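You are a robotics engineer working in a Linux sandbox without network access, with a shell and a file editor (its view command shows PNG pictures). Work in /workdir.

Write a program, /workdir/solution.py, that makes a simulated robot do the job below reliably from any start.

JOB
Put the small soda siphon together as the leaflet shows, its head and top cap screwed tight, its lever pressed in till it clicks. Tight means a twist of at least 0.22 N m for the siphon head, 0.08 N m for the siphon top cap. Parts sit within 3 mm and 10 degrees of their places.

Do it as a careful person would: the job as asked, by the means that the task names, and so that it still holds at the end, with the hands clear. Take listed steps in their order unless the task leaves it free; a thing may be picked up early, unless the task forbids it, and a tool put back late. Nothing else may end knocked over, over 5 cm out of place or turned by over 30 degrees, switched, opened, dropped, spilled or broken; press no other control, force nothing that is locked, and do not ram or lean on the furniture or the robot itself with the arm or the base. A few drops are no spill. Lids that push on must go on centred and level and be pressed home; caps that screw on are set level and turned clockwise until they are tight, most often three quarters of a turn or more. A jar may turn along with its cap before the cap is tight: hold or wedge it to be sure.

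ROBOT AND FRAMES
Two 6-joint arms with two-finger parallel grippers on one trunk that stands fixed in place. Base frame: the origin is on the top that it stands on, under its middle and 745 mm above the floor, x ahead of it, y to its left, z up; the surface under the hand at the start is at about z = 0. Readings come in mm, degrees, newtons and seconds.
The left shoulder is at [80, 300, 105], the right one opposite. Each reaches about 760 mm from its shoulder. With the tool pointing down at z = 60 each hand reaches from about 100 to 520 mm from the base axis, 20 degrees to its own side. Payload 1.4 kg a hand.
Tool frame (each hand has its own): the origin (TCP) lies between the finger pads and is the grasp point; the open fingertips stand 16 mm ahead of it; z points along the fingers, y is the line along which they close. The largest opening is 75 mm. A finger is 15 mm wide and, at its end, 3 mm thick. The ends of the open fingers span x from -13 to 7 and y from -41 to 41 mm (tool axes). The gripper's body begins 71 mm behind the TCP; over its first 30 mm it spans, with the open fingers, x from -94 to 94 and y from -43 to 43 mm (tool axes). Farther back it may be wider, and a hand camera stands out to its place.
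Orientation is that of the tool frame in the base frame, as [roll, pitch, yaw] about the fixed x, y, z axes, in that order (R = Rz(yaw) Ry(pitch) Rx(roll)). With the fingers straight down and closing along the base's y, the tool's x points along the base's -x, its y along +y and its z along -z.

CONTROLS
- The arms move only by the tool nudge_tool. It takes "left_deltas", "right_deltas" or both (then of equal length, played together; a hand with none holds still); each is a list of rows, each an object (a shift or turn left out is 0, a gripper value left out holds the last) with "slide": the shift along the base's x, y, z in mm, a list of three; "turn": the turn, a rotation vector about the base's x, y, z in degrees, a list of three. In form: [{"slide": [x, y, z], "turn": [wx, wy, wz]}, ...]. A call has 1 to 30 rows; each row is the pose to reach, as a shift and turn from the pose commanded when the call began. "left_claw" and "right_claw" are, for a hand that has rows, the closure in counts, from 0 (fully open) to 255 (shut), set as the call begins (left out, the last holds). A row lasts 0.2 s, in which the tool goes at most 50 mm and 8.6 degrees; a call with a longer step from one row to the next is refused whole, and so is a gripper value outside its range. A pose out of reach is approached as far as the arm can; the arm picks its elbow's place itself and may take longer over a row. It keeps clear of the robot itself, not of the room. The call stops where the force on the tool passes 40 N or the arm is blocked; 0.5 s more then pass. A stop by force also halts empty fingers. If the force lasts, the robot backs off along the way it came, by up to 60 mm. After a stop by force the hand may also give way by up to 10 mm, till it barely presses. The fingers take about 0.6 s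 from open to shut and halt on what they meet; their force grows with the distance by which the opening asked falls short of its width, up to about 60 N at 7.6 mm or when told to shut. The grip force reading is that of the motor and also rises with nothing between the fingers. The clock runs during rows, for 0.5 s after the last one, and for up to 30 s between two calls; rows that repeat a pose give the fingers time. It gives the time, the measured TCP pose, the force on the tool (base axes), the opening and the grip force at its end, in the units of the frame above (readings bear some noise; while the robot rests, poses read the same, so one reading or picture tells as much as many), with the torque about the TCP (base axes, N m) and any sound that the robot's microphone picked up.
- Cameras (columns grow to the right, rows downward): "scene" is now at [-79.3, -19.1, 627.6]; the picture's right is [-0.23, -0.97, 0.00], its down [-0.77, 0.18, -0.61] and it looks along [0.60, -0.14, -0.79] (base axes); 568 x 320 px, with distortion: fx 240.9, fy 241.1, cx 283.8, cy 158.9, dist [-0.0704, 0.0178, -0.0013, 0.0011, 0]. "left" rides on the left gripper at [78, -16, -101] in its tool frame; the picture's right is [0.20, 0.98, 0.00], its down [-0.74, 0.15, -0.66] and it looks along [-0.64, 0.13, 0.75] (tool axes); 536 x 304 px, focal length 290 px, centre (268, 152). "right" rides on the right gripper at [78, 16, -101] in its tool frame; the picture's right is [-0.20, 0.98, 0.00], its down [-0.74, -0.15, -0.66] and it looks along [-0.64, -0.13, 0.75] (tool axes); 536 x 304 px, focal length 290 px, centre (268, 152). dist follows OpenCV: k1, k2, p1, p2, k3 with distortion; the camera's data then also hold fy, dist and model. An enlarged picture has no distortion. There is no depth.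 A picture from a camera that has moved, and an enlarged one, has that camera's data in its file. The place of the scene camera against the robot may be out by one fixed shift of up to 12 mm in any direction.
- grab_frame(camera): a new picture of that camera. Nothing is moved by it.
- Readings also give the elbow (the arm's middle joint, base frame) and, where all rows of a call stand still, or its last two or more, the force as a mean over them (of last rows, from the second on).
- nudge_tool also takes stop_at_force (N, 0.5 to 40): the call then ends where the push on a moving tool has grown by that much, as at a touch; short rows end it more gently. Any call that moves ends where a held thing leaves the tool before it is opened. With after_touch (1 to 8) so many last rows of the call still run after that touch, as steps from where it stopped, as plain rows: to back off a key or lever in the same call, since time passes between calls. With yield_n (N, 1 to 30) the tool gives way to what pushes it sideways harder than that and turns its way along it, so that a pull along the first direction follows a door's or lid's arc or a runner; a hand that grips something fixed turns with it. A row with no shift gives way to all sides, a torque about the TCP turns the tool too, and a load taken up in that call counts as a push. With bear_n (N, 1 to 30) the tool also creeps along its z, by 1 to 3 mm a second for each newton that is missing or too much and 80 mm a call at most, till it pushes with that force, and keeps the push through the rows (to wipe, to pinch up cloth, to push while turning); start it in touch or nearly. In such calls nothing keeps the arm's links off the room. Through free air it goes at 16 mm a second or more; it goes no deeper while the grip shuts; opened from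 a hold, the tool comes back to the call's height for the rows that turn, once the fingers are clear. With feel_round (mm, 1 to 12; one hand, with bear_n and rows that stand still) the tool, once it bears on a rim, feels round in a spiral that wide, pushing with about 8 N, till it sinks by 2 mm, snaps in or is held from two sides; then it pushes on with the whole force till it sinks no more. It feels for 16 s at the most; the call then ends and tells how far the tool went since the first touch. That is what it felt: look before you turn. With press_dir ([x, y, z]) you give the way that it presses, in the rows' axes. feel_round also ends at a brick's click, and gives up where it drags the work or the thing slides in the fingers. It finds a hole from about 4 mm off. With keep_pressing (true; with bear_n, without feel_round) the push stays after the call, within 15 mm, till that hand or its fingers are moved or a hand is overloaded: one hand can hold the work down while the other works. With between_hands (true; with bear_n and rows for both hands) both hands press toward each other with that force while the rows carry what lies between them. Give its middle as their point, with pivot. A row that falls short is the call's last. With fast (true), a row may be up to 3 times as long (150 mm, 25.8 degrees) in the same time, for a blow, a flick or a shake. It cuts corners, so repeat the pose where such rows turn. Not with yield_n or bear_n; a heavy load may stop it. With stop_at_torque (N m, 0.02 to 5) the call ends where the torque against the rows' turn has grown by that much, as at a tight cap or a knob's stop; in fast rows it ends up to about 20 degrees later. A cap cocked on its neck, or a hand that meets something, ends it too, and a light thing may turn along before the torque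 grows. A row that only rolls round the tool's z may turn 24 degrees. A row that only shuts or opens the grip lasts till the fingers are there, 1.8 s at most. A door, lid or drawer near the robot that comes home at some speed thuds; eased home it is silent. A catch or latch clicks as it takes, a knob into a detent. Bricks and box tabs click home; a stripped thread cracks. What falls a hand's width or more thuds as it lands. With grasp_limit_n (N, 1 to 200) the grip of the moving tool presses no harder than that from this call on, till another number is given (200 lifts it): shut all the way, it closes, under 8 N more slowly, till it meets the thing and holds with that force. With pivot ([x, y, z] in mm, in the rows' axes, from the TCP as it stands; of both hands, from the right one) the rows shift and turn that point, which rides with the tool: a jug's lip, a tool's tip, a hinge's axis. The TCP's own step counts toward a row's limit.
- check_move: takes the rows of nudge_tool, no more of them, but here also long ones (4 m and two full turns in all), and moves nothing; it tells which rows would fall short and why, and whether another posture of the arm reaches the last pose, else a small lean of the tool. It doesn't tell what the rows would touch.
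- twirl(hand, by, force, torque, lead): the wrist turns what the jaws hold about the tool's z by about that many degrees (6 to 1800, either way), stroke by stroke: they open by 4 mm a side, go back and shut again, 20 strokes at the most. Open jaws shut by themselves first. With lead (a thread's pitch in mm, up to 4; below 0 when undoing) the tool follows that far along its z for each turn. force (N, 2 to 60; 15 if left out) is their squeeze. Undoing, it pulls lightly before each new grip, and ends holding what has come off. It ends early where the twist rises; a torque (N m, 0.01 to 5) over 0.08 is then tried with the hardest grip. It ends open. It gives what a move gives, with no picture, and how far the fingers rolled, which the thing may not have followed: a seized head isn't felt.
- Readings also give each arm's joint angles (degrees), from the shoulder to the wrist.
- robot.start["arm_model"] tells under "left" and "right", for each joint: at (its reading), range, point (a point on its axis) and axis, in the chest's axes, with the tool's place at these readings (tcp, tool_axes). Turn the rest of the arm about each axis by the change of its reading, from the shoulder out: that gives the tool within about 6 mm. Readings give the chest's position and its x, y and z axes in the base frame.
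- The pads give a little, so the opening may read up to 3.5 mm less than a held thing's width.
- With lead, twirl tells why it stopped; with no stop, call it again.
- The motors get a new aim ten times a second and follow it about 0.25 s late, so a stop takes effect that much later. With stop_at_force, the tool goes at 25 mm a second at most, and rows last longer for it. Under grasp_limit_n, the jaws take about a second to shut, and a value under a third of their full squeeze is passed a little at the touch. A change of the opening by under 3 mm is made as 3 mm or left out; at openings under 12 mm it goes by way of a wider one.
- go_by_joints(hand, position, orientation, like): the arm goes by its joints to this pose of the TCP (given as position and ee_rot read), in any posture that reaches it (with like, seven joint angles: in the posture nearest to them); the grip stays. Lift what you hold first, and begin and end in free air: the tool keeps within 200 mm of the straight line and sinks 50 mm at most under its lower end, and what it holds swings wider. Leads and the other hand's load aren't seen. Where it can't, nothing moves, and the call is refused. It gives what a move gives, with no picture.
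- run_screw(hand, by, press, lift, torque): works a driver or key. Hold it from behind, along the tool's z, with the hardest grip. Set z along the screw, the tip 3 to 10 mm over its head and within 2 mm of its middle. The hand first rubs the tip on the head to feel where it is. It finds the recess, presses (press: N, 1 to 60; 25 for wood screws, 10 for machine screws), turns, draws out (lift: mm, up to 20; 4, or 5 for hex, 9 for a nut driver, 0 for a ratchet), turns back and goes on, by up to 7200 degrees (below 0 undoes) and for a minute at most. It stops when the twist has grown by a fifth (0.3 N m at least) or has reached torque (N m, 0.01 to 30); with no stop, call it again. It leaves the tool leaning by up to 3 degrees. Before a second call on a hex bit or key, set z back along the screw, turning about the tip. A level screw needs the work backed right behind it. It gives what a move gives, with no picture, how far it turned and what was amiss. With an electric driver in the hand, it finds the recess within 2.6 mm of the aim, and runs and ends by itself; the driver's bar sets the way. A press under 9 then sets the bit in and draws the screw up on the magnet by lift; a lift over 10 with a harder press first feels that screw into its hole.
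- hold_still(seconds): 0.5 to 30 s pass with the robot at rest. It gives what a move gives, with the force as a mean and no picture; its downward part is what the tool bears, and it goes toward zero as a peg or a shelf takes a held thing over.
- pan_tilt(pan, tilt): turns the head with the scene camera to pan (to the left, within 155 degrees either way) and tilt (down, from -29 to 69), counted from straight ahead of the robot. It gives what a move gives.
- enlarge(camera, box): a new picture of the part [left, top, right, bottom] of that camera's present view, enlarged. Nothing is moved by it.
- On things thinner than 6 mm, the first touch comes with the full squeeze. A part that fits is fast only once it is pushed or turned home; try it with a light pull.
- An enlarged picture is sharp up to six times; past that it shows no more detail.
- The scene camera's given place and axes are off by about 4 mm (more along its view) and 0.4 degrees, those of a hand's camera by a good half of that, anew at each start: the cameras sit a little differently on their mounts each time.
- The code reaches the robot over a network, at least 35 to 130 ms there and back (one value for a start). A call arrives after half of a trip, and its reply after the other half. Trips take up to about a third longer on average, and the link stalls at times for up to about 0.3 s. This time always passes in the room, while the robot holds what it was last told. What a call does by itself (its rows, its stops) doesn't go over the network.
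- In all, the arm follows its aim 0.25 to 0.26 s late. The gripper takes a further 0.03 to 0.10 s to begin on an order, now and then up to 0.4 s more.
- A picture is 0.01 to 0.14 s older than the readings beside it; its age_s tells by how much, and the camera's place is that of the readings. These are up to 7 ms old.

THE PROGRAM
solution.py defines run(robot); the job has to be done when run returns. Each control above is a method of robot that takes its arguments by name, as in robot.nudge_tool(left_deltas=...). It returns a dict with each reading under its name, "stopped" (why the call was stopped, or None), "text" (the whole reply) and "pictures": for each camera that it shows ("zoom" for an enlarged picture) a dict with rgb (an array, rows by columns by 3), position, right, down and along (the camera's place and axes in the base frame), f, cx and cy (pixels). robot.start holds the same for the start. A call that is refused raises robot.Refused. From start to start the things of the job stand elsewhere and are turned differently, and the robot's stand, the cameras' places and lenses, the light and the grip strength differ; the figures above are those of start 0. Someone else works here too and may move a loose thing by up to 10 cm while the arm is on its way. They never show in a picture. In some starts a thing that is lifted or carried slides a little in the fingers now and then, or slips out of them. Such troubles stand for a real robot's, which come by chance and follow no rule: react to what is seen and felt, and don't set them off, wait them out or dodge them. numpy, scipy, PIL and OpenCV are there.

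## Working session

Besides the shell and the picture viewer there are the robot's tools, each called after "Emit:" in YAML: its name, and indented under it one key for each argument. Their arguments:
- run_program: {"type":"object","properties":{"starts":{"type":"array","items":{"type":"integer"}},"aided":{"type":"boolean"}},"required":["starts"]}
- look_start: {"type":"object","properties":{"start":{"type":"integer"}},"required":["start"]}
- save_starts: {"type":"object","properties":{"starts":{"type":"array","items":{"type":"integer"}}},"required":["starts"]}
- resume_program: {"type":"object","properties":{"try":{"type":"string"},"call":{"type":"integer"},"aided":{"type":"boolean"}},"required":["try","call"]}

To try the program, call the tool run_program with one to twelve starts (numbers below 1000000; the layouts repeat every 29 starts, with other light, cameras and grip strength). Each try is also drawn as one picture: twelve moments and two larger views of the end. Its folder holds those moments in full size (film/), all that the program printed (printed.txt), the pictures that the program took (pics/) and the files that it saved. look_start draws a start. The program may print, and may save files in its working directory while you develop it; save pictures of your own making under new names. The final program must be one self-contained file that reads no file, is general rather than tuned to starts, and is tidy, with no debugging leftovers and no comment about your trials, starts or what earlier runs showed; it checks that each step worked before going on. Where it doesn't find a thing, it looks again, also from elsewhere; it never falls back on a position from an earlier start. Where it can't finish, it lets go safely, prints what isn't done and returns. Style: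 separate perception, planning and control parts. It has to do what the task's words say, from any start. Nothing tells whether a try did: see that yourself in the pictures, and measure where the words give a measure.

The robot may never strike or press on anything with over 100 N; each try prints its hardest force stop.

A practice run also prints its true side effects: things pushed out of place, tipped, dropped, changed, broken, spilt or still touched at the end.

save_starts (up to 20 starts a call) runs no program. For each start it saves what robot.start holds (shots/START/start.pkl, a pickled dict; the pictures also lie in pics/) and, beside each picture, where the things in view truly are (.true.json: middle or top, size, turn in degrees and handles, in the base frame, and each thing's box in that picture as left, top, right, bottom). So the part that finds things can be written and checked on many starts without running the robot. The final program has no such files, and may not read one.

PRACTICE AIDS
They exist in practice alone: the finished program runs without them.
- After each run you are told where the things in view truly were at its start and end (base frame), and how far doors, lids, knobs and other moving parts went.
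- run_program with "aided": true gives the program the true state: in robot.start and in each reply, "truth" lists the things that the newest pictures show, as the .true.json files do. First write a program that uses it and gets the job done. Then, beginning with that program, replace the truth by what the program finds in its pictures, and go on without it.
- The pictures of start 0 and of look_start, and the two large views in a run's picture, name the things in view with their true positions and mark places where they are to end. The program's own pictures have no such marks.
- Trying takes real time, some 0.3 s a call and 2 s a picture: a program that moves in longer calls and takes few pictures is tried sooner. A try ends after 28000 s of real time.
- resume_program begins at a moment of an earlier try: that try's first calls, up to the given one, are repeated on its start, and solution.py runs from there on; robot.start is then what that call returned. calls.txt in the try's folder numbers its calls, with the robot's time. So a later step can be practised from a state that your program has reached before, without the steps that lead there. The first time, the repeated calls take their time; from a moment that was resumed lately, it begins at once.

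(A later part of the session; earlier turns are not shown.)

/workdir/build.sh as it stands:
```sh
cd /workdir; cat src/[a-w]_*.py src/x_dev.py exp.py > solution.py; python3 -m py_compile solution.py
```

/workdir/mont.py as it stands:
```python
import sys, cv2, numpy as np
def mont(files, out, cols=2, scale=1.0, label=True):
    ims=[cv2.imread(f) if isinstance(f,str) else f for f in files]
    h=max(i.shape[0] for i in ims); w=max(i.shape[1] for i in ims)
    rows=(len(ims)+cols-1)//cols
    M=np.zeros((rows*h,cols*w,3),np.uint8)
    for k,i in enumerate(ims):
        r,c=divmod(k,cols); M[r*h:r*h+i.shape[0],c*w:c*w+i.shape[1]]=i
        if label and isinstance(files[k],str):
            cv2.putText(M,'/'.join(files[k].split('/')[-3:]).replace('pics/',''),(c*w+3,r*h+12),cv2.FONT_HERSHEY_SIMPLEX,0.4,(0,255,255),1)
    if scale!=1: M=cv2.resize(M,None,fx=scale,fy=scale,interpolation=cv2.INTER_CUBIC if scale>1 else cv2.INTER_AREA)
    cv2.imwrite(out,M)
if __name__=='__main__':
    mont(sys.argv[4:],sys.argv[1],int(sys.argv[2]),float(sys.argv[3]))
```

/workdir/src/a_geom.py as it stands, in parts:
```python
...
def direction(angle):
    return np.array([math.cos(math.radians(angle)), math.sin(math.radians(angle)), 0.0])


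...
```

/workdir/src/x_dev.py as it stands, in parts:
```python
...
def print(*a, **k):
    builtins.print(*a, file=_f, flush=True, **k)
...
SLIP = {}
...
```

```bash
cd /workdir && cat src/m_moves.py
```

```text
# =====================================================================================
# Control: moving through the room, picking up and putting down
# =====================================================================================

class Mover:
    """The two arms at work among the things. Each of its moves leaves the hands in free air, also where it fails."""

    def __init__(self, robot):
        self.link = Link(robot)
        self.world = World()
        self.calibration = Calibration()
        self.hands = {side: Hand(self.link, self.calibration.models[side]) for side in SIDES}
        self.eyes = Eyes(self.link, self.hands, self.calibration, self.world)
        self.planner = Planner(self.world, self.hands)
        self.tried, self.held_at = [], None

    def partner(self, hand):
        return self.hands[other(hand.side)]

    @staticmethod
    def rise(hand, height=285.0):
        """Straight up from whatever is between the fingers, leaning no more than the wrist needs."""
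        start, lean, poses = hand.pose, 0.0, []
        axis = direction(heading(start[:3, 3] - ARM_BASE[hand.side]) - 90)
        for z in np.arange(start[2, 3] + 5, height, 5.0):
            while True:
                T = pose((*start[:2, 3], z), rot(axis * lean) @ start[:3, :3])
                if joint_margin(hand.side, hand.model.joints_for(T)) > 3 or lean > 60:
                    break
                lean += 0.5
            poses.append(T)
        if poses:
            hand.require(hand.sweep(poses, speed=25.0))

    def drive(self, hand, goal):
        """Take an arm to a posture on a free path, if there is one. Tells whether there was."""
        space = self.planner.space(hand, busy=self.partner(hand).arm_balls())
        gaps = space.gaps(goal)[0]
        for margin in (22.0, 9.0) if gaps[-2] > -3 and gaps.min() > -9 else ():
            path = plan_path(space, hand.joints, goal, margin)
            if path is not None:
                hand.travel(path)
                return True
        return False

    def go(self, hand, goal):
        """Take an arm to a posture. An idle partner makes way."""
        partner, there = self.partner(hand), hand.arm_balls(goal)
        crowded = (Balls(partner.arm_balls()).distance(there[:, :3]) - there[:, 3]).min() < 55
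        if crowded and partner.idle or not self.drive(hand, goal):
            if partner.idle:
                self.rest(partner, there)
            if not self.drive(hand, goal):
                raise Trouble(f'there is no free path for the {hand.side} arm')

    def rest(self, hand, shun=None):
        goal = self.planner.rests(hand, shun)
        if np.abs(goal - hand.joints).max() > 4 and not self.drive(hand, goal):
            raise Trouble(f'the {hand.side} arm cannot get out of the way')

    def confirm(self, hand, thing, reach=None):
        if not self.eyes.sight(hand, thing, reach):
            thing.suspect = True
            raise Trouble(f'the {thing.name} is not where it was')

    def round_siphon(self, height):
        """The cameras that may show the siphon at a height: first all as they stand, then each hand's from lookouts."""
        yield SIDES + ('scene',)
        point, blind = self.planner.site + EZ * height, None
        for hand in list(self.hands.values()) * 2:
            busy = self.partner(hand).arm_balls()
            lookouts = hand.idle and self.planner.lookouts(hand, point, (25, 35, 45), (190, 220), 12, busy, blind)
            if lookouts:
                hand.open()
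                self.go(hand, lookouts[0].plan)
                blind = heading(point - self.eyes.camera(hand.side).eye)
                yield (hand.side,)

    def find_seated(self, thing, guess, highest):
        """The pose of a part that should sit on the siphon, or None.
        While it is not seen, or seems to be over some height, it is looked at from further lookouts."""
        found = None
        for cameras in self.round_siphon(max(guess[2, 3], 170) - 5):
            T = self.eyes.seated(thing, cameras[:2], guess)
            if T is not None and T[2, 3] <= highest:
                return T
            found = found if T is None else T
        return found

    def find_perched(self, thing, guess):
        """The pose of a part that may sit askew on the siphon, seen from as many lookouts as it takes; or None."""
        cameras = itertools.chain.from_iterable(self.round_siphon(max(guess[2, 3], 170) + 5))
        return self.eyes.perched(thing, cameras, guess)

    def find_slot(self):
        """The heading of the slot for the lever. If that is in doubt, it is seen from as many lookouts as it takes."""
        if not self.world.bottle.oriented:
            for hand in self.hands.values():
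                if hand.load is not None:
                    self.rest(hand)
            if not any(map(self.eyes.find_spout, self.round_siphon(205))):
                self.world.bottle.suspect = True
                raise Trouble('the spout cannot be seen')
        return slot_heading(self.world)

    def look_down_on(self, thing, hands):
        """Bring a free hand's camera over a thing, whose known height then tells its distance.
        Gives the hand, or None."""
        lookouts = []
        for hand in (hand for hand in hands if hand.load is None):
            busy = None if self.partner(hand).idle else self.partner(hand).arm_balls()
            lookouts += self.planner.overlooks(hand, thing, busy)
        for _, hand, joints in best_first(lookouts)[:1]:
            hand.open()
            self.go(hand, joints)
            if thing.name == 'tube' and self.world.things['stand'].T is not None:
                self.eyes.glance(hand, self.world.things['stand'])
            return hand
        return None

    def approach(self, thing, choose):
        """Bring a hand before the best of some grasps, and choose anew by what it sees there. Gives hand and grasp."""
        def standoff(option):
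            return backed(thing.T @ option.plan.tool, option.plan.part.standoff)

        hand, earlier = self.look_down_on(thing, [option.hand for option in choose()[:1]]), list(self.tried)
        if hand is not None:
            self.confirm(hand, thing)
        for visit in range(4):
            options = best_first(option._replace(merit=option.merit - wariness(earlier, option.hand, standoff(option)))
                                 for option in choose())
            if not options:
                break
            for option in options if visit else ():
                good = option.hand is hand and option.merit > options[0].merit - 6
                if good and np.all(np.less(gap(hand.pose, standoff(option)), (28, 20))):
                    return hand, option.plan
            _, hand, grasp = options[0]
            print('approach', thing.name, hand.side, len(options), f'merit {options[0].merit:.0f} lean {grasp.lean}', hand.model.joints_for(thing.T @ grasp.tool))  # dev
            self.tried.append((hand, standoff(options[0])))
            hand.open(grasp.part.opening)
            self.go(hand, hand.joints_for(standoff(options[0])))
            self.confirm(hand, thing)
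            reach = Balls(moved_balls(thing.T @ grasp.tool, hand.balls()))
            for neighbour in self.world.loose():
                balls = self.world.balls_of(neighbour)
                if 2 < neighbour.doubt and (reach.distance(balls[:, :3]) - balls[:, 3]).min() < neighbour.doubt + 2:
                    self.eyes.glance(hand, neighbour)
        thing.suspect = thing.dim = thing.dim or not thing.body.vivid
        raise Trouble(f'there is no way to grip the {thing.name}')

    def pick(self, thing, choose):
        """Pick a thing up from the table by one of the grasps that choose offers. Gives the hand and the grasp."""
        hand, grasp = self.approach(thing, choose)
        part, before = grasp.part, thing.T
        hand.open(part.opening)
        try:
            hand.line(backed(thing.T @ grasp.tool, part.standoff - 26))
            self.confirm(hand, thing, 5)
            unspun = thing.T @ pose(rotation=rot_z(heading((inv(thing.T) @ before)[:3, 0]) * thing.body.round))
            hand.reach(unspun @ grasp.tool, part.depth, across=0.7, rise=0.7, speed=8)
            state(hand, 'at grasp')  # dev
            self.grip(hand, thing, part, thing.T)
        except Exception:
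            thing.suspect, thing.landmark = True, None
            hand.open(part.opening)
            hand.line(backed(hand.pose, part.standoff))
            raise
        hand.line(shifted(hand.pose, EZ * part.lift), speed=8)
        state(hand, 'lifted')  # dev
        self.check_load(hand)
        return hand, grasp

    def take_back(self, thing, T):
        """Lift a part off the siphon, on which it sits badly at a pose."""
        part, bottle = thing.part, self.world.bottle
        ways = best_first(way._replace(merit=way.merit - wariness(self.tried, way.hand, way.plan))
                          for way in self.planner.retrievals(part, T))
        if not ways:
            raise Trouble(f'there is no way to take the {thing.name} off the siphon')
        _, hand, tool = ways[0]
        print('take back', hand.side, ways[0].merit, T[:3, 3] - self.planner.site, np.degrees(T[:2, 2]))  # dev
        self.tried.append((hand, tool))
        perch, tool = inv(bottle.T) @ T, inv(bottle.T) @ tool
        self.world.fitted[thing.name] = perch
        hand.open(part.opening)
        self.go(hand, hand.joints_for(backed(bottle.T @ tool, 35)))
        self.confirm(hand, bottle)
        self.world.unfit(thing)
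        try:
            hand.reach(bottle.T @ tool, part.depth, across=0.7, rise=0.7, speed=8)
            state(hand, 'at grasp')  # dev
            self.grip(hand, thing, part, bottle.T @ perch)
        except Exception:
            hand.open(part.opening)
            hand.line(backed(hand.pose, 35))
            raise
        finally:
            bottle.landmark, bottle.oriented, bottle.doubt = None, False, 6.0
        hand.line(shifted(hand.pose, EZ * (part.gates[0] + 14 - T[2, 3])), speed=6)
        state(hand, 'lifted')  # dev

    @staticmethod
    def grip(hand, thing, part, T):
        """Shut the fingers on a thing that is at a pose."""
        in_hand = inv(hand.pose) @ T
        if part.name == 'seal':
            hand.pinch(part.width - 3.5)
            in_hand = in_hand @ pose(rotation=rot_z(heading(in_hand[1, :3]) - 90))
            thing.shape = Squashed(thing.body.shape, (hand.opening + 1.8) / part.width)
        elif not part.width - 5 < hand.close(part.squeeze) < part.width + 3:
            state(hand, 'bad grip')  # dev
            raise Trouble(f'the grip on the {thing.name} failed')
        thing.in_hand = shifted(in_hand, -EY * apply(in_hand, part.grip)[1])
        thing.T = thing.landmark = thing.scene_ray = None
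        hand.load, hand.width, hand.attempts = thing, hand.opening, 0
        hand.exert(part.weight, apply(thing.in_hand, thing.body.centre))

    def check_load(self, hand):
        """See how a hand holds its load now. If that is gone, the hand opens. The soft seal can be seen, not felt."""
        thing = hand.load
        seen = hand.holds and (self.eyes.inspect(hand) or self.eyes.inspect(hand, 14.0))
        if not seen:
            self.link.call('hold_still', seconds=1.0)
        between = seen and norm(apply(thing.in_hand, thing.part.grip) - thing.part.depth) < 10
        if not hand.holds or thing.name == 'seal' and not between:
            hand.open(thing.part.opening)
            thing.lose()
            raise Trouble(f'the {thing.name} has left the hand')
        return seen

    def put_down(self, hand, part, T):
        """Set the load down at a pose on the table just below. If that is no resting pose, it has to be found anew."""
        thing = hand.load
        self.check_load(hand)
        hand.reach(shifted(T, 5 * EZ) @ inv(thing.in_hand), across=2.0, speed=8)
        hand.line(shifted(T, -2.5 * EZ) @ inv(thing.in_hand), speed=5, keep_lag=True)
        state(hand, 'put down')  # dev
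        hand.relax()
        thing.place(settled(thing.body, hand.pose @ thing.in_hand), 4.0)
        thing.shape = thing.body.shape
        hand.open(part.opening)
        hand.line(backed(hand.pose, part.standoff))
        if gap(T, settled(thing.body, T))[1] > 5:
            thing.lose()
        else:
            self.confirm(hand, thing)

    def carry_bottle(self, site):
        hand, grasp = self.pick(self.world.bottle, lambda: self.planner.carries(site))
        if self.partner(hand).idle:
            postures = np.array([hand.joints_for(T @ grasp.tool) for T in grasp.sequel])
            self.rest(self.partner(hand), hand.arm_balls(postures))
        route = [T @ inv(hand.load.in_hand) for T in grasp.sequel]
        hand.line(route[0])
        poses = [blend(a, b, t) for a, b in zip(route, route[1:]) for t in (0.25, 0.5, 0.75, 1)]
        hand.require(hand.sweep(poses, speed=20, turn=5))
        self.put_down(hand, grasp.part, pose(site, rot_z(heading(grasp.sequel[-1][:3, 0]))))

    def reset(self, thing):
        """Lay a thing down elsewhere, turned so that it can be picked for fitting."""
        hand, grasp = self.pick(thing, lambda: self.planner.resettings(thing))
        tool = grasp.sequel @ grasp.tool
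        self.go(hand, hand.joints_for(shifted(tool, EZ * grasp.part.lift)))
        self.put_down(hand, grasp.part, settled(thing.body, tool @ thing.in_hand))

    def turn_over(self, thing):
        hand, grasp = self.pick(thing, lambda: self.planner.turnovers(thing))
        self.lay_down(hand, grasp.part)

    def drag(self, thing):
        """Move a thing over the table with the tips of the shut fingers. It has to be found anew after that."""
        hand, grasp = self.approach(thing, lambda: self.planner.drags(thing))
        start = thing.T @ grasp.tool
        try:
            hand.line(backed(start, 25))
            hand.reach(start, (0, 0, 14), across=1.5, speed=8)
            hand.line(shifted(start, grasp.sequel), speed=5)
        finally:
            thing.place(shifted(thing.T, 0.9 * (hand.pose - start)[:3, 3] * (1, 1, 0)), 15.0)
            thing.landmark, thing.dim, thing.tumbled = None, True, True
            hand.line(backed(shifted(hand.pose, -0.08 * grasp.sequel), 50))

    def lay_down(self, hand, part=None):
        """Get rid of a hand's load, gently."""
        part = part or hand.load.part
        if self.partner(hand).idle:
            self.rest(self.partner(hand))
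        for _, _, T in self.planner.riddances(hand)[:3]:
            if self.drive(hand, hand.joints_for(shifted(T, EZ * part.lift) @ inv(hand.load.in_hand))):
                return self.put_down(hand, part, T)
        raise Trouble(f'there is no place to lay the {part.name} down')

    @contextlib.contextmanager
    def holding(self, hand, hold):
        """Hold the bottle by its body meanwhile."""
        bottle, hold = self.world.bottle, shifted(hold, -self.planner.site)
        hand.open()
        self.go(hand, hand.joints_for(backed(shifted(hold, self.planner.site), 60)))
        self.confirm(hand, bottle)
        try:
            hand.line(backed(shifted(hold, self.planner.site), 45))
            hand.reach(shifted(hold, self.planner.site), speed=8)
            if abs(hand.close(40) - bottle.part.width + 1) > 5:
                raise Trouble('the grip on the bottle failed')
            hand.relax()
            state(hand, 'holding')  # dev
            bottle.landmark = None
            self.take_hold(hand)
            try:
                yield
            finally:
                hand.relax()
                self.follow_hold(hand)
        finally:
            bottle.landmark, bottle.doubt = None, 4.0
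            hand.open()
            hand.line(backed(hand.pose, 60))

    def take_hold(self, hand):
        """Take down which point of a hand that holds the bottle is on the bottle's axis."""
        self.held_at = apply(inv(hand.pose), self.planner.site + EZ * hand.pose[2, 3])

    def follow_hold(self, hand):
        """A holding arm gives way. Take down where it has the bottle now."""
        self.world.bottle.T = pose(apply(hand.pose, self.held_at) * (1, 1, 0), self.world.bottle.T[:3, :3])
```

```bash
cd /workdir && cat > exp.py <<'E'
RESUME = None
_run2 = run
def run(robot):
    seed = int(abs(sum(robot.start['left_position']) * 10 + sum(robot.start['right_position']) * 1000))
    rng = np.random.default_rng(seed)
    def off(r, dz): a = rng.uniform(0, 360); return (*(r * direction(a))[:2], dz)
    SLIP.update(seal=[off(rng.uniform(3, 6), 4)])
    for name in rng.choice(['head', 'plunger', 'lever', 'spring', 'cap', 'tube'], 2, replace=False):
        SLIP[name] = [off(rng.uniform(0, 2.0), 3)]
    print('SLIP', SLIP)
    _run2(robot)
E
sh build.sh && echo ok
```

```text
ok
```

Emit:
run_program:
  starts: [224,220,221,222,223,225]

```text
start 224: the program ran to its end; ended at 1319 s after 939 calls; force stops 0; side effects: none; picture: runs/095_start224/film.png
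truly, at the start (base frame, mm): small siphon bottle middle [324.0, 60.0, 93.0], turned -26.0 degrees; neck seal middle [468.0, 97.0, 6.0], turned -73.0 degrees; dip tube middle [360.0, 367.0, 100.0], turned -112.0 degrees; valve plunger middle [333.0, 138.0, 19.0], turned -95.0 degrees; siphon head middle [186.0, 458.0, 13.0], turned -55.0 degrees; siphon lever middle [353.0, -161.0, 7.0], turned 124.0 degrees; siphon top cap middle [358.0, 208.0, 14.0], turned 174.0 degrees; tube stand middle [360.0, 367.0, 25.0], turned -112.0 degrees; siphon leaflet middle [595.0, 441.0, 133.0], turned -99.0 degrees; bicarbonate box middle [655.0, -370.0, 85.0], turned -100.0 degrees
truly, at the end (base frame, mm): small siphon bottle middle [322.0, 56.0, 93.0], turned 157.0 degrees; valve plunger middle [321.0, 57.0, 224.0], turned 134.0 degrees; valve spring middle [322.0, 55.0, 231.0], turned 34.0 degrees; siphon head middle [305.0, 67.0, 202.0], turned -33.0 degrees; siphon lever middle [344.0, 42.0, 225.0], turned -33.0 degrees; siphon top cap middle [322.0, 56.0, 238.0], turned 150.0 degrees
Trouble: slipped on purpose: seal
Trouble: the seal did not sit right
Trouble: slipped on purpose: plunger
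Trouble: slipped on purpose: lever
Trouble: the lever has fallen off the siphon
The siphon is put together.

start 220: the program ran to its end; ended at 1332 s after 891 calls; force stops 0; side effects: none; picture: runs/095_start220/film.png
truly, at the start (base frame, mm): small siphon bottle middle [227.0, -68.0, 93.0], turned 108.0 degrees; neck seal middle [145.0, 149.0, 6.0], turned 93.0 degrees; dip tube middle [511.0, 277.0, 100.0], turned -117.0 degrees; valve plunger middle [442.0, 171.0, 19.0], turned -73.0 degrees; valve spring middle [417.0, 216.0, 8.0], turned -77.0 degrees; siphon head middle [427.0, 51.0, 13.0], turned -64.0 degrees; siphon lever middle [304.0, -175.0, 7.0], turned 153.0 degrees; siphon top cap middle [69.0, -141.0, 14.0], turned -30.0 degrees; tube stand middle [509.0, 277.0, 25.0], turned -117.0 degrees; bicarbonate box middle [202.0, -442.0, 85.0], turned -145.0 degrees; siphon leaflet middle [772.0, 198.0, 133.0], turned -142.0 degrees
truly, at the end (base frame, mm): small siphon bottle middle [220.0, -73.0, 93.0], turned -126.0 degrees; dip tube middle [221.0, -73.0, 113.0], turned -94.0 degrees; siphon head middle [230.0, -90.0, 202.0], turned 121.0 degrees; siphon lever middle [207.0, -50.0, 225.0], turned 121.0 degrees; siphon top cap middle [220.0, -73.0, 238.0], turned -177.0 degrees; bicarbonate box middle [202.0, -442.0, 85.0], turned -145.0 degrees
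Trouble: slipped on purpose: seal
Trouble: the seal did not sit right
Trouble: slipped on purpose: tube
Trouble: slipped on purpose: spring
The siphon is put together.

start 221: the program ran to its end; ended at 1607 s after 1205 calls; force stops 0; side effects: none; picture: runs/095_start221/film.png
truly, at the start (base frame, mm): small siphon bottle middle [465.0, 88.0, 93.0], turned 34.0 degrees; neck seal middle [588.0, 380.0, 6.0], turned -28.0 degrees; dip tube middle [398.0, 282.0, 100.0], turned -166.0 degrees; valve plunger middle [284.0, 205.0, 19.0], turned 76.0 degrees; siphon head middle [483.0, 372.0, 13.0], turned -150.0 degrees; siphon lever middle [335.0, -14.0, 7.0], turned 155.0 degrees; siphon top cap middle [211.0, -63.0, 14.0], turned -5.0 degrees; tube stand middle [398.0, 282.0, 25.0], turned -166.0 degrees; bicarbonate box middle [237.0, -407.0, 85.0], turned -145.0 degrees; siphon leaflet middle [792.0, 239.0, 133.0], turned -136.0 degrees
truly, at the end (base frame, mm): small siphon bottle middle [381.0, 55.0, 93.0], turned 128.0 degrees; siphon head middle [398.0, 46.0, 202.0], turned 153.0 degrees; siphon lever middle [357.0, 67.0, 225.0], turned 153.0 degrees; siphon top cap middle [381.0, 55.0, 238.0], turned 40.0 degrees; bicarbonate box middle [237.0, -407.0, 85.0], turned -145.0 degrees
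Trouble: slipped on purpose: seal
Trouble: the seal did not sit right
Trouble: slipped on purpose: tube
Trouble: the spring did not sit right
Trouble: the spring sticks on its way down
Trouble: the spring sticks on its way down
Trouble: the spring cannot be fitted as it is held
Trouble: the spring sticks on its way down
Trouble: slipped on purpose: cap
Trouble: the cap did not sit right
The siphon is put together.

start 222: the program ran to its end; ended at 1344 s after 880 calls; force stops 0; side effects: none; picture: runs/095_start222/film.png
truly, at the start (base frame, mm): small siphon bottle middle [412.0, 40.0, 93.0], turned -171.0 degrees; neck seal middle [288.0, 285.0, 6.0], turned -92.0 degrees; dip tube middle [433.0, 312.0, 100.0], turned -159.0 degrees; valve plunger middle [47.0, 129.0, 19.0], turned -36.0 degrees; valve spring middle [135.0, 129.0, 8.0], turned -130.0 degrees; siphon head middle [538.0, 408.0, 13.0], turned -111.0 degrees; siphon lever middle [255.0, 227.0, 7.0], turned -85.0 degrees; siphon top cap middle [325.0, -51.0, 14.0], turned 160.0 degrees; tube stand middle [434.0, 313.0, 25.0], turned -159.0 degrees; bicarbonate box middle [166.0, -407.0, 85.0], turned -145.0 degrees; siphon leaflet middle [719.0, 250.0, 133.0], turned -133.0 degrees
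truly, at the end (base frame, mm): small siphon bottle middle [409.0, 39.0, 93.0], turned 99.0 degrees; siphon head middle [392.0, 49.0, 202.0], turned -29.0 degrees; siphon lever middle [432.0, 27.0, 225.0], turned -28.0 degrees; siphon top cap middle [409.0, 39.0, 238.0], turned -178.0 degrees
Trouble: slipped on purpose: seal
Trouble: the seal did not sit right
Trouble: slipped on purpose: head
Trouble: slipped on purpose: cap
The siphon is put together.

start 223: the program ran to its end; ended at 1424 s after 925 calls; force stops 0; side effects: none; picture: runs/095_start223/film.png
truly, at the start (base frame, mm): small siphon bottle middle [273.0, 159.0, 93.0], turned -41.0 degrees; neck seal middle [410.0, -53.0, 6.0], turned 22.0 degrees; dip tube middle [402.0, 305.0, 100.0], turned -102.0 degrees; valve plunger middle [270.0, -241.0, 19.0], turned 26.0 degrees; valve spring middle [464.0, 130.0, 8.0], turned 53.0 degrees; siphon head middle [404.0, 56.0, 13.0], turned 100.0 degrees; siphon lever middle [431.0, -164.0, 7.0], turned -79.0 degrees; siphon top cap middle [482.0, -80.0, 14.0], turned 104.0 degrees; tube stand middle [403.0, 306.0, 25.0], turned -102.0 degrees; siphon leaflet middle [572.0, 466.0, 133.0], turned -89.0 degrees; bicarbonate box middle [655.0, -470.0, 85.0], turned -100.0 degrees
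truly, at the end (base frame, mm): small siphon bottle middle [256.0, -13.0, 93.0], turned 113.0 degrees; siphon head middle [266.0, 3.0, 202.0], turned -122.0 degrees; siphon lever middle [242.0, -36.0, 225.0], turned -122.0 degrees; siphon top cap middle [256.0, -13.0, 238.0], turned 132.0 degrees
Trouble: slipped on purpose: seal
Trouble: the seal did not sit right
Trouble: the seal cannot be fitted as it is held
Trouble: the bottle is not where it was
Trouble: slipped on purpose: plunger
Trouble: slipped on purpose: cap
The siphon is put together.

start 225: the program ran to its end; ended at 2053 s after 1147 calls; force stops 0; side effects: none; picture: runs/095_start225/film.png
truly, at the start (base frame, mm): small siphon bottle middle [258.0, 44.0, 93.0], turned 41.0 degrees; neck seal middle [586.0, 244.0, 6.0], turned -163.0 degrees; dip tube middle [422.0, 163.0, 100.0], turned -140.0 degrees; valve plunger middle [335.0, 111.0, 19.0], turned -24.0 degrees; valve spring middle [120.0, 129.0, 8.0], turned 164.0 degrees; siphon head middle [328.0, 276.0, 13.0], turned 138.0 degrees; siphon lever middle [114.0, 9.0, 7.0], turned 72.0 degrees; siphon top cap middle [208.0, 164.0, 14.0], turned 69.0 degrees; tube stand middle [422.0, 163.0, 25.0], turned -140.0 degrees; siphon leaflet middle [811.0, 195.0, 133.0], turned -134.0 degrees
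truly, at the end (base frame, mm): small siphon bottle middle [202.0, 142.0, 32.0], turned 19.0 degrees; valve plunger middle [335.0, 111.0, 19.0], turned -24.0 degrees; valve spring middle [120.0, 129.0, 8.0], turned 164.0 degrees; siphon head middle [161.0, 253.0, 51.0], turned -150.0 degrees; siphon lever middle [114.0, 9.0, 7.0], turned 72.0 degrees; siphon top cap middle [263.0, 180.0, 14.0], turned 72.0 degrees
Trouble: slipped on purpose: seal
Trouble: the seal did not sit right
Trouble: slipped on purpose: tube
Trouble: slipped on purpose: head
Trouble: the bottle is not where it was
Trouble: the bottle cannot be found
Trouble: the bottle cannot be found
Trouble: the bottle cannot be found
Trouble: the bottle cannot be found
Trouble: the bottle cannot be found
Trouble: the bottle cannot be found
Trouble: the bottle cannot be found
Trouble: the bottle cannot be found
Trouble: the bottle cannot be found
Trouble: the bottle cannot be found
Trouble: the bottle cannot be found
Not done: put the head in place; screw the head tight; put the plunger in place; put the lever in place; put t
```

```bash
cd /workdir && grep -n "STEP\|Trouble\|SLIP\|seated\|perched\|scores\|take back" runs/095_start221/out.txt | cut -c1-200 | tail -75
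```

```text
79:  # 46 seated seal 0.23 n33 [379.25  59.53 172.4 ] axis [-0.15  0.05]
80:seated seal None
82:  # 48 perched seal 0.95 n140 [378.87  56.23 184.02] axis [ 0.33 18.26]
84:  # 50 perched both 0.90 n235 [379.05  56.38 183.97] axis [ 0.28 18.24]
85:   scores [0.95, 0.83]
86:take back right 19.898639124085115 [ -0.29  -3.1  183.97] [ 0.28 18.24]
90:Trouble: the seal did not sit right
116:  # 65 seated seal 0.73 n154 [380.14  60.54 179.01] axis [0.01 0.02]
117:seated seal (array([0.36, 0.34, 0.01]), array([0.01, 0.02]))
118:===== STEP 3 put the tube in place: call 170 clock 201.9 real 157 cpu 30
139:SLIPPING tube [ -2.02   0.23 192.15]
141:Trouble: slipped on purpose: tube
144:  # 77 seated seal 0.63 n150 [379.07  61.82 179.19] axis [-0.21 -0.03]
145:seated seal (array([-0.2 , -0.18,  0.19]), array([-0.21, -0.03]))
146:===== STEP 3 put the tube in place: call 210 clock 248.2 real 189 cpu 33
148:  # 79 seated tube 0.57 n100 [380.04  62.27  24.71] axis [-0.45 -0.08]
149:seated tube (array([ 0.76,  0.27, -0.29]), array([-0.45, -0.08]))
150:===== STEP 4 put the head in place: call 212 clock 250.1 real 190 cpu 34
191:  # 100 seated head 0.82 n228 [378.57  61.36 181.28] axis [-0.05  0.11]
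192:seated head (array([ 0.11, -0.28,  0.28]), array([-0.05,  0.11]))
193:===== STEP 5 screw the head tight: call 275 clock 332.6 real 255 cpu 46
216:  # 107 seated head 0.85 n245 [382.    58.37 172.07] axis [-0.23  0.17]
218:===== STEP 6 put the plunger in place: call 432 clock 568.3 real 552 cpu 51
251:  # 124 seated plunger 0.62 n44 [380.92  59.56 205.3 ] axis [-0.44 -0.47]
252:seated plunger (array([-0.06, -0.06,  0.3 ]), array([-0.44, -0.47]))
253:===== STEP 7 put the lever in place: call 476 clock 618.6 real 594 cpu 60
313:  # 152 seated lever 0.59 n127 [379.56  53.01 218.6 ] axis [ 0.81 -0.16]
314:seated lever (array([-0.22, -0.16,  0.6 ]), array([ 0.81, -0.16]))
315:===== STEP 8 put the spring in place: call 571 clock 751.4 real 721 cpu 80
381:  # 185 seated spring 0.56 n265 [380.63  54.25 229.08] axis [ 0.57 -1.48]
383:  # 187 seated spring 0.44 n276 [380.49  54.12 227.8 ] axis [ 0.62 -1.04]
385:  # 189 seated spring 0.46 n227 [380.88  55.75 227.34] axis [ 0.09 -0.12]
386:seated spring (array([-0.08,  1.33,  4.34]), array([ 0.09, -0.12]))
388:  # 191 perched spring 0.66 n166 [375.38  58.53 228.47] axis [9.46 3.37]
390:  # 193 perched both 0.56 n424 [370.91  58.43 231.24] axis [9.2  3.97]
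391:   scores [0.66, 0.47]
392:take back right 23.136549104675538 [-10.05   4.   231.24] [9.2  3.97]
396:Trouble: the spring did not sit right
442:Trouble: the spring sticks on its way down
447:  # 217 seated lever 0.47 n93 [381.28  55.46 218.5 ] axis [ 0.48 -0.59]
448:seated lever (array([-0.28, -0.11,  0.5 ]), array([ 0.48, -0.59]))
449:===== STEP 8 put the spring in place: call 743 clock 970.7 real 949 cpu 131
493:Trouble: the spring sticks on its way down
498:  # 239 seated lever 0.65 n95 [380.63  54.47 218.46] axis [ 0.68 -0.48]
499:seated lever (array([0.04, 0.51, 0.46]), array([ 0.68, -0.48]))
500:===== STEP 8 put the spring in place: call 814 clock 1051.3 real 1031 cpu 145
505:Trouble: the spring cannot be fitted as it is held
549:Trouble: the spring sticks on its way down
554:  # 266 seated lever 0.60 n78 [380.35  53.95 217.75] axis [ 1.2  -1.77]
555:seated lever (array([-0.33,  0.3 , -0.25]), array([ 1.2 , -1.77]))
556:===== STEP 8 put the spring in place: call 884 clock 1127.7 real 1096 cpu 160
580:  # 279 seated spring 0.57 n177 [381.42  54.81 223.95] axis [ 0.39 -0.42]
581:seated spring (array([0.78, 1.08, 0.95]), array([ 0.39, -0.42]))
582:===== STEP 9 put the cap in place: call 915 clock 1164.1 real 1128 cpu 167
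604:SLIPPING cap [  0.95   0.72 246.3 ]
605:Trouble: slipped on purpose: cap
609:  # 293 seated spring 0.46 n79 [380.29  53.7  220.58] axis [0.13 0.4 ]
610:seated spring (array([ 0.01, -0.1 , -2.42]), array([0.13, 0.4 ]))
611:===== STEP 9 put the cap in place: call 961 clock 1221.2 real 1164 cpu 173
614:  # 296 seated cap 0.31 n108 [380.36  53.73 232.43] axis [-0.32 -0.14]
616:  # 298 seated cap 0.12 n118 [380.32  53.83 225.94] axis [-0.09  0.18]
618:  # 300 seated cap 0.28 n116 [380.18  53.85 233.16] axis [-0.01  0.14]
620:  # 302 seated cap 0.14 n118 [380.26  53.8  226.17] axis [-0.11 -0.01]
622:  # 304 seated cap 0.28 n116 [380.11  53.82 233.18] axis [-0.14  0.18]
623:seated cap None
625:  # 306 perched cap 0.49 n138 [381.39  54.43 228.11] axis [21.74 14.89]
627:  # 308 perched both 0.85 n218 [381.01  54.5  226.38] axis [25.17 23.58]
628:   scores [0.89, 0.78]
629:take back right 22.110700996286504 [  0.73   0.7  226.38] [25.17 23.58]
633:Trouble: the cap did not sit right
669:  # 327 seated cap 0.79 n108 [380.97  54.25 229.25] axis [-0.44  0.22]
670:seated cap (array([ 0.02, -0.05,  0.75]), array([-0.44,  0.22]))
671:===== STEP 10 screw the cap tight: call 1033 clock 1316.1 real 1230 cpu 184
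691:  # 331 seated cap 0.75 n113 [382.55  55.41 224.55] axis [-0.8   0.17]
693:===== STEP 11 take the hands clear: call 1203 clock 1598.5 real 1561 cpu 187
```

```bash
cd /workdir && grep -n "STEP\|Trouble\|SLIP\|seated\|perched\|scores\|take back\|SOUND" runs/095_start225/out.txt | cut -c1-200 | head -50; cat tr.py
```

```text
1:SLIP {'seal': [(np.float64(-5.186330398590504), np.float64(-0.7526643109939214), 4)], np.str_('tube'): [(np.float64(0.48192400489198145), np.float64(0.7336029369289968), 3)], np.str_('head'): [(np.f
2:===== STEP 0 look at the table: call 0 clock 0.0 real 0 cpu 0
29:===== STEP 1 stand the bottle between the arms: call 31 clock 37.5 real 28 cpu 6
31:===== STEP 2 put the seal in place: call 32 clock 40.2 real 33 cpu 8
53:SLIPPING seal [ -5.06  -0.23 188.71]
54:Trouble: slipped on purpose: seal
59:  # 32 seated seal 0.25 n190 [256.09  43.02 182.26] axis [ 0.11 -0.25]
61:  # 34 seated seal 0.54 n5 [256.49  43.34 172.07] axis [-0.06  0.08]
63:  # 36 seated seal 0.23 n130 [256.33  43.23 176.92] axis [-0.65  1.07]
65:  # 38 seated seal 0.27 n161 [256.38  43.42 179.59] axis [-0.02  0.08]
67:  # 40 seated seal 0.20 n30 [256.44  43.35 172.29] axis [-0.11 -0.04]
69:  # 42 seated seal 0.32 n160 [256.08  43.67 179.63] axis [ 0.43 -0.22]
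70:seated seal None
72:  # 44 perched seal 0.85 n142 [252.66  43.52 184.44] axis [17.38 -3.8 ]
74:  # 46 perched both 0.84 n260 [253.02  44.11 184.25] axis [17.32 -3.91]
75:   scores [0.85, 0.81]
76:take back left 22.38548572498199 [ -3.45   0.75 184.25] [17.32 -3.91]
80:Trouble: the seal did not sit right
106:  # 61 seated seal 0.77 n159 [255.96  44.28 179.39] axis [-0.17  0.52]
107:seated seal (array([-0.67, -0.32,  0.39]), array([-0.17,  0.52]))
108:===== STEP 3 put the tube in place: call 129 clock 156.4 real 120 cpu 21
129:SLIPPING tube [  0.17   0.84 192.91]
130:  SOUND 167 thud
131:Trouble: slipped on purpose: tube
134:  # 73 seated seal 0.56 n150 [256.48  44.21 179.12] axis [-0.24 -0.27]
135:seated seal (array([-0.1 ,  0.12,  0.12]), array([-0.24, -0.27]))
136:===== STEP 3 put the tube in place: call 178 clock 205.0 real 153 cpu 25
138:  # 75 seated tube 0.70 n128 [255.94  43.01  25.05] axis [0.   0.39]
139:seated tube (array([-0.64, -1.08,  0.05]), array([0.  , 0.39]))
140:===== STEP 4 put the head in place: call 180 clock 206.9 real 154 cpu 25
161:SLIPPING head [  0.17   1.25 204.44]
162:Trouble: slipped on purpose: head
169:seated tube None
242:===== STEP 4 put the head in place: call 318 clock 407.8 real 306 cpu 56
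247:seated head None
293:===== STEP 5 screw the head tight: call 410 clock 601.4 real 454 cpu 115
295:Trouble: the bottle is not where it was
347:Trouble: the bottle cannot be found
368:Trouble: the bottle cannot be found
391:Trouble: the bottle cannot be found
414:Trouble: the bottle cannot be found
441:Trouble: the bottle cannot be found
466:Trouble: the bottle cannot be found
490:Trouble: the bottle cannot be found
511:Trouble: the bottle cannot be found
532:Trouble: the bottle cannot be found
555:Trouble: the bottle cannot be found
582:Trouble: the bottle cannot be found
import sys,glob
from mont import mont
run=sorted(glob.glob('/workdir/runs/*'))[-1] if sys.argv[1]=='-' else sorted(glob.glob(f'/workdir/runs/{sys.argv[1]}*'))[0]
ns=[]
for a in sys.argv[4:]:
    if '-' in a: x,y=a.split('-'); ns+=range(int(x),int(y)+1)
    else: ns.append(int(a))
fs=[f for n in ns for f in glob.glob(f'{run}/tr/{n:03d}.jpg')]
mont(fs,'/workdir/tmp/a.png',int(sys.argv[2]),float(sys.argv[3]),label=False)
```

```bash
cd /workdir && sed -n 355,446p runs/095_start221/out.txt | cut -c1-190; python3 tr.py 095_start221 4 0.7 179-194 && cp tmp/a.png tmp/b.png; sed -n 155,172p runs/095_start225/out.txt | cut -c1-220;  python3 tr.py 095_start225 4 0.7 83-90
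```

```text
   compare [ 3.75 -1.43 -0.37] [-0.28  0.14 -0.32] [0.49 0.37]
  foot [  3.77  -1.26 244.51] bias [ 6.86 -3.81 -2.57]
  hover 2 [  0.05   0.41 246.63]
descend 238 foot [  1.05  -0.56 241.4 ] t814.6 left p [371.76  60.37 263.5 ] lag [1.92 0.58 4.06] E [ 0.08 -0.41 -0.84  0.04] F [ 1.7 -0.9  3.3] M [0.01 0.03 0.01] w 11.2 21.7 None {}
  hover 0 [ -0.02  -0.45 246.83]
descend 238 foot [  0.9   -1.37 241.1 ] t819.5 left p [371.59  59.64 263.19] lag [2.31 0.48 3.96] E [-0.15 -0.08 -0.81  0.02] F [-4.   1.6 -3.3] M [-0.01 -0.1   0.08] w 11.2 21.7 None {}
  hover 1 [ -0.14  -0.34 246.12]
descend 238 foot [  0.77  -0.91 241.2 ] t826.6 left p [371.48  60.08 263.29] lag [ 1.39 -0.32  4.04] E [ 0.04 -0.02 -0.85 -0.01] F [ 1.  -1.   3.1] M [-0.01  0.03  0.02] w 11.2 21.1 None {}
  hover 0 [ -0.66  -0.39 245.4 ]
  # 176 siphon left 0.67 n276 [381.51  54.31   0.02] axis [-0.01  0.01]
  # 177 single 0.60 n263 [378.3   54.53 246.66] axis [ 0.12 -0.11]
  # 178 siphon right 0.78 n263 [380.64  52.57  -0.25] axis [0.06 0.26]
  # 179 single 0.43 n264 [380.9   52.39 241.66] axis [0.74 1.76]
   compare [ 2.47 -1.4  -1.99] [-0.29  0.06 -0.17] [0.49 0.39]
  foot [  1.81  -1.79 243.42] bias [ 9.34 -5.14 -4.55]
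  hover 1 [  0.24  -0.44 246.24]
  # 180 siphon left 0.67 n274 [381.55  54.13   0.01] axis [-0.07 -0.04]
  # 181 single 0.52 n258 [380.03  54.6  248.88] axis [-0.33  0.01]
  # 182 siphon right 0.78 n260 [380.75  52.55  -0.23] axis [0.06 0.25]
  # 183 single 0.38 n272 [381.06  54.33 243.97] axis [-1.31  0.25]
   compare [ 1.14 -0.23 -0.25] [-0.16 -0.08 -0.05] [0.46 0.3 ]
  foot [  1.38  -0.67 246.  ] bias [10.46 -5.34 -4.8 ]
  hover 0 [  0.06   0.42 247.78]
descend 238 foot [  0.31   0.23 238.15] t845.0 left p [367.76  62.32 262.6 ] lag [ 0.96  1.32 -1.46] E [-0.15 -0.04  0.38  0.05] F [ 1.3 -1.6  1.6] M [0.02 0.03 0.01] w 11.2 21.4 None {}
descend 227 foot [  0.75   0.08 227.53] t846.3 left p [368.19  62.17 251.98] lag [ 0.44  0.01 -1.1 ] E [-0.06 -0.01  0.37  0.03] F [ 0.8 -1.8  1.6] M [ 0.03  0.01 -0.03] w 11.2 21.0 None {}
  # 184 siphon left 0.64 n289 [380.54  53.91   0.25] axis [ 0.05 -0.04]
  # 185 seated spring 0.56 n265 [380.63  54.25 229.08] axis [ 0.57 -1.48]
  # 186 siphon left 0.64 n281 [380.88  54.     0.07] axis [ 0.12 -0.02]
  # 187 seated spring 0.44 n276 [380.49  54.12 227.8 ] axis [ 0.62 -1.04]
  # 188 siphon left 0.67 n336 [379.18  53.64  -0.02] axis [0.22 0.04]
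  # 189 seated spring 0.46 n227 [380.88  55.75 227.34] axis [ 0.09 -0.12]
seated spring (array([-0.08,  1.33,  4.34]), array([ 0.09, -0.12]))
  # 190 siphon left 0.71 n262 [379.07  53.7    0.06] axis [0.19 0.01]
  # 191 perched spring 0.66 n166 [375.38  58.53 228.47] axis [9.46 3.37]
  # 192 siphon left 0.68 n216 [380.74  53.73   0.02] axis [0.12 0.02]
  # 193 perched both 0.56 n424 [370.91  58.43 231.24] axis [9.2  3.97]
   scores [0.66, 0.47]
take back right 23.136549104675538 [-10.05   4.   231.24] [9.2  3.97]
  # 194 sight bottle 0.82 n195 [380.23  52.58   0.17] axis [0.08 0.39]
at grasp t882.7 right p [365.86  56.47 251.75] lag [-1.29  1.72  0.26] E [ 0.39  0.05 -0.29  0.09] F [-2.5 -2.9 -2.1] M [ 0.03 -0.01  0.03] w 34.3 0.1 None {}
lifted t887.7 right p [366.39  54.56 278.14] lag [ 0.39 -0.29  1.19] E [-0.15 -0.04 -0.27 -0.01] F [-2.  -2.9 -2.7] M [ 0.05 -0.02  0.  ] w 11.2 21.1 None {}
Trouble: the spring did not sit right
  # 195 inspect spring 0.46 n337 [368.09  54.41 261.1 ] axis [8.76 3.39]
   in hand change [-0.33 -0.25  0.54] [ 0.95 -0.84 -4.76]
  gone []
  gone []
  # 196 inspect spring 0.49 n334 [382.58  51.43 254.57] axis [0.91 0.68]
   in hand change [-0.12  1.04  0.07] [2.63 0.05 1.15]
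  # 197 sight bottle 0.75 n86 [381.04  54.05  -0.09] axis [-0.06  0.18]
  # 198 sight bottle 0.70 n114 [380.39  57.78  -0.18] axis [ 0.19 -0.39]
  hover 0 [  2.12  -1.1  248.42]
  # 199 siphon right 0.68 n183 [380.03  53.34   0.77] axis [0.1  0.18]
  # 200 single 0.53 n250 [383.63  54.52 247.77] axis [1.05 0.62]
  # 201 siphon left 0.65 n197 [381.05  54.86  -0.11] axis [ 0.04 -0.07]
  # 202 single 0.45 n142 [382.77  53.24 250.63] axis [0.14 0.67]
   compare [-0.74 -1.78  0.72] [-0.04 -0.4  -0.22] [0.42 0.36]
  foot [  1.38  -2.88 249.15] bias [-0.82 -1.77  0.73]
  hover 2 [  0.45   0.52 246.69]
  # 203 siphon right 0.65 n199 [380.2   53.15   0.46] axis [0.09 0.29]
  # 204 single 0.50 n254 [381.2   56.35 245.73] axis [-0.35 -0.14]
  # 205 siphon left 0.67 n206 [381.01  55.29  -0.19] axis [ 0.04 -0.15]
  # 206 single 0.40 n138 [382.07  56.15 248.79] axis [ 0.17 -0.89]
   compare [-0.2   0.34  0.57] [-0.06 -0.12 -0.2 ] [0.44 0.35]
  foot [  0.26   0.87 247.25] bias [-1.04 -1.41  1.29]
  hover 4 [ -0.42   0.14 246.04]
descend 238 foot [  1.31   1.59 246.16] t923.9 right p [380.43  55.76 265.03] lag [ 2.13  2.84 13.45] E [ 0.25  0.38 -1.7  -0.01] F [0.9 1.  2.9] M [-0.07  0.04 -0.04] w 10.9 20.8 None {}
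  hover 6 [  0.42   0.08 246.56]
descend 238 foot [  1.87   1.85 246.67] t943.3 right p [380.96  56.06 265.53] lag [ 3.99  1.87 12.4 ] E [ 0.29  0.63 -1.38 -0.03] F [1.5 1.8 3.7] M [-0.04  0.03 -0.01] w 10.9 21.2 None {}
  hover 0 [  0.05  -0.15 247.06]
descend 238 foot [  1.7    2.18 246.76] t948.0 right p [380.79  56.39 265.63] lag [ 3.3   2.63 12.76] E [ 0.35  0.61 -1.4  -0.02] F [1.1 1.  3.5] M [-0.02  0.   -0.01] w 10.9 20.8 None {}
  hover 0 [ -0.47   0.19 246.35]
  # 207 siphon right 0.68 n205 [380.16  53.35   0.03] axis [0.05 0.28]
  # 208 single 0.51 n268 [380.66  56.38 245.02] axis [0.91 0.57]
  # 209 siphon left 0.61 n207 [380.85  55.35  -0.26] axis [ 0.08 -0.1 ]
  # 210 single 0.42 n148 [382.23  57.09 246.84] axis [-0.63 -0.46]
   compare [ 1.09  2.07 -0.24] [ 0.4  -0.21  0.26] [0.49 0.39]
  foot [  0.62   2.27 246.11] bias [0.   0.57 1.05]
  hover 1 [  0.06   0.51 246.3 ]
  # 211 siphon right 0.70 n215 [380.93  52.76   0.39] axis [0.02 0.32]
  # 212 single 0.53 n261 [381.33  56.4  244.98] axis [1.74 0.4 ]
  # 213 siphon left 0.65 n205 [380.81  55.15  -0.36] axis [ 0.12 -0.06]
  # 214 single 0.42 n128 [381.73  55.77 247.51] axis [ 0.24 -0.65]
   compare [-0.5  -0.04 -0.06] [-0.3  -0.27  0.16] [0.44 0.4 ]
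  foot [ -0.43   0.48 246.24] bias [-0.55  0.6   0.99]
  hover 0 [ -0.54  -0.01 246.63]
descend 238 foot [ -0.18   0.2  237.72] t964.5 right p [379.02  52.97 257.08] lag [ 1.42  1.13 -0.67] E [ 0.01  0.01  0.5  -0.01] F [1.4 2.3 0.1] M [-0.02  0.   -0.02] w 10.9 20.6 None {}
descend 227 foot [  1.8    1.77 235.34] t966.9 right p [380.5   54.03 254.55] lag [ 3.07  2.07 10.86] E [ 0.58  0.77 -1.18  0.01] F [0.8 1.7 3.2] M [-0.07  0.02  0.  ] w 10.9 20.7 None {}
Trouble: the spring sticks on its way down
  # 215 inspect spring 0.49 n323 [383.34  57.04 258.97] axis [ 1.24 -0.26]
   in hand change [-0.63  1.2   1.02] [-0.99 -0.21  1.44]
  gone []
  # 216 siphon left 0.60 n224 [380.68  54.96  -0.11] axis [ 0.08 -0.06]
  # 83 single 0.78 n190 [257.58  41.95 207.99] axis [ 0.55 -0.46]
  # 84 siphon scene 0.67 n210 [257.66  44.59  -2.54] axis [ 0.12 -0.03]
  # 85 single 0.71 n218 [255.94  41.88 209.75] axis [ 0.72 -0.65]
   compare [ 0.97 -3.2  -0.33] [0.32 0.27 0.38] [0.79 0.67]
  foot [  0.91  -2.53 208.03] bias [ 1.2  -3.47 -0.33]
  hover 0 [  0.17   1.25 204.44]
SLIPPING head [  0.17   1.25 204.44]
Trouble: slipped on purpose: head
  gone []
  # 86 siphon right 0.27 n258 [256.25  31.66  -6.7 ] axis [-0.04  0.31]
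  # 87 siphon left 0.28 n292 [253.98  48.13   0.54] axis [ 0.65 -0.62]
  # 88 siphon right 0.29 n281 [257.69  39.78 -11.58] axis [-0.4   0.19]
  # 89 siphon left 0.33 n274 [255.26  43.53   0.7 ] axis [0.57 0.36]
  # 90 siphon right 0.30 n281 [257.22  41.04 -11.82] axis [-0.24 -0.03]
seated tube None
  # 91 siphon right 0.31 n237 [258.4   43.76 -13.09] axis [-0.46  0.11]
  # 92 siphon scene 0.29 n214 [259.25  45.09  -3.3 ] axis [-0.21 -0.18]
  # 93 siphon left 0.31 n245 [254.58  49.55   1.2 ] axis [ 0.41 -0.81]
```

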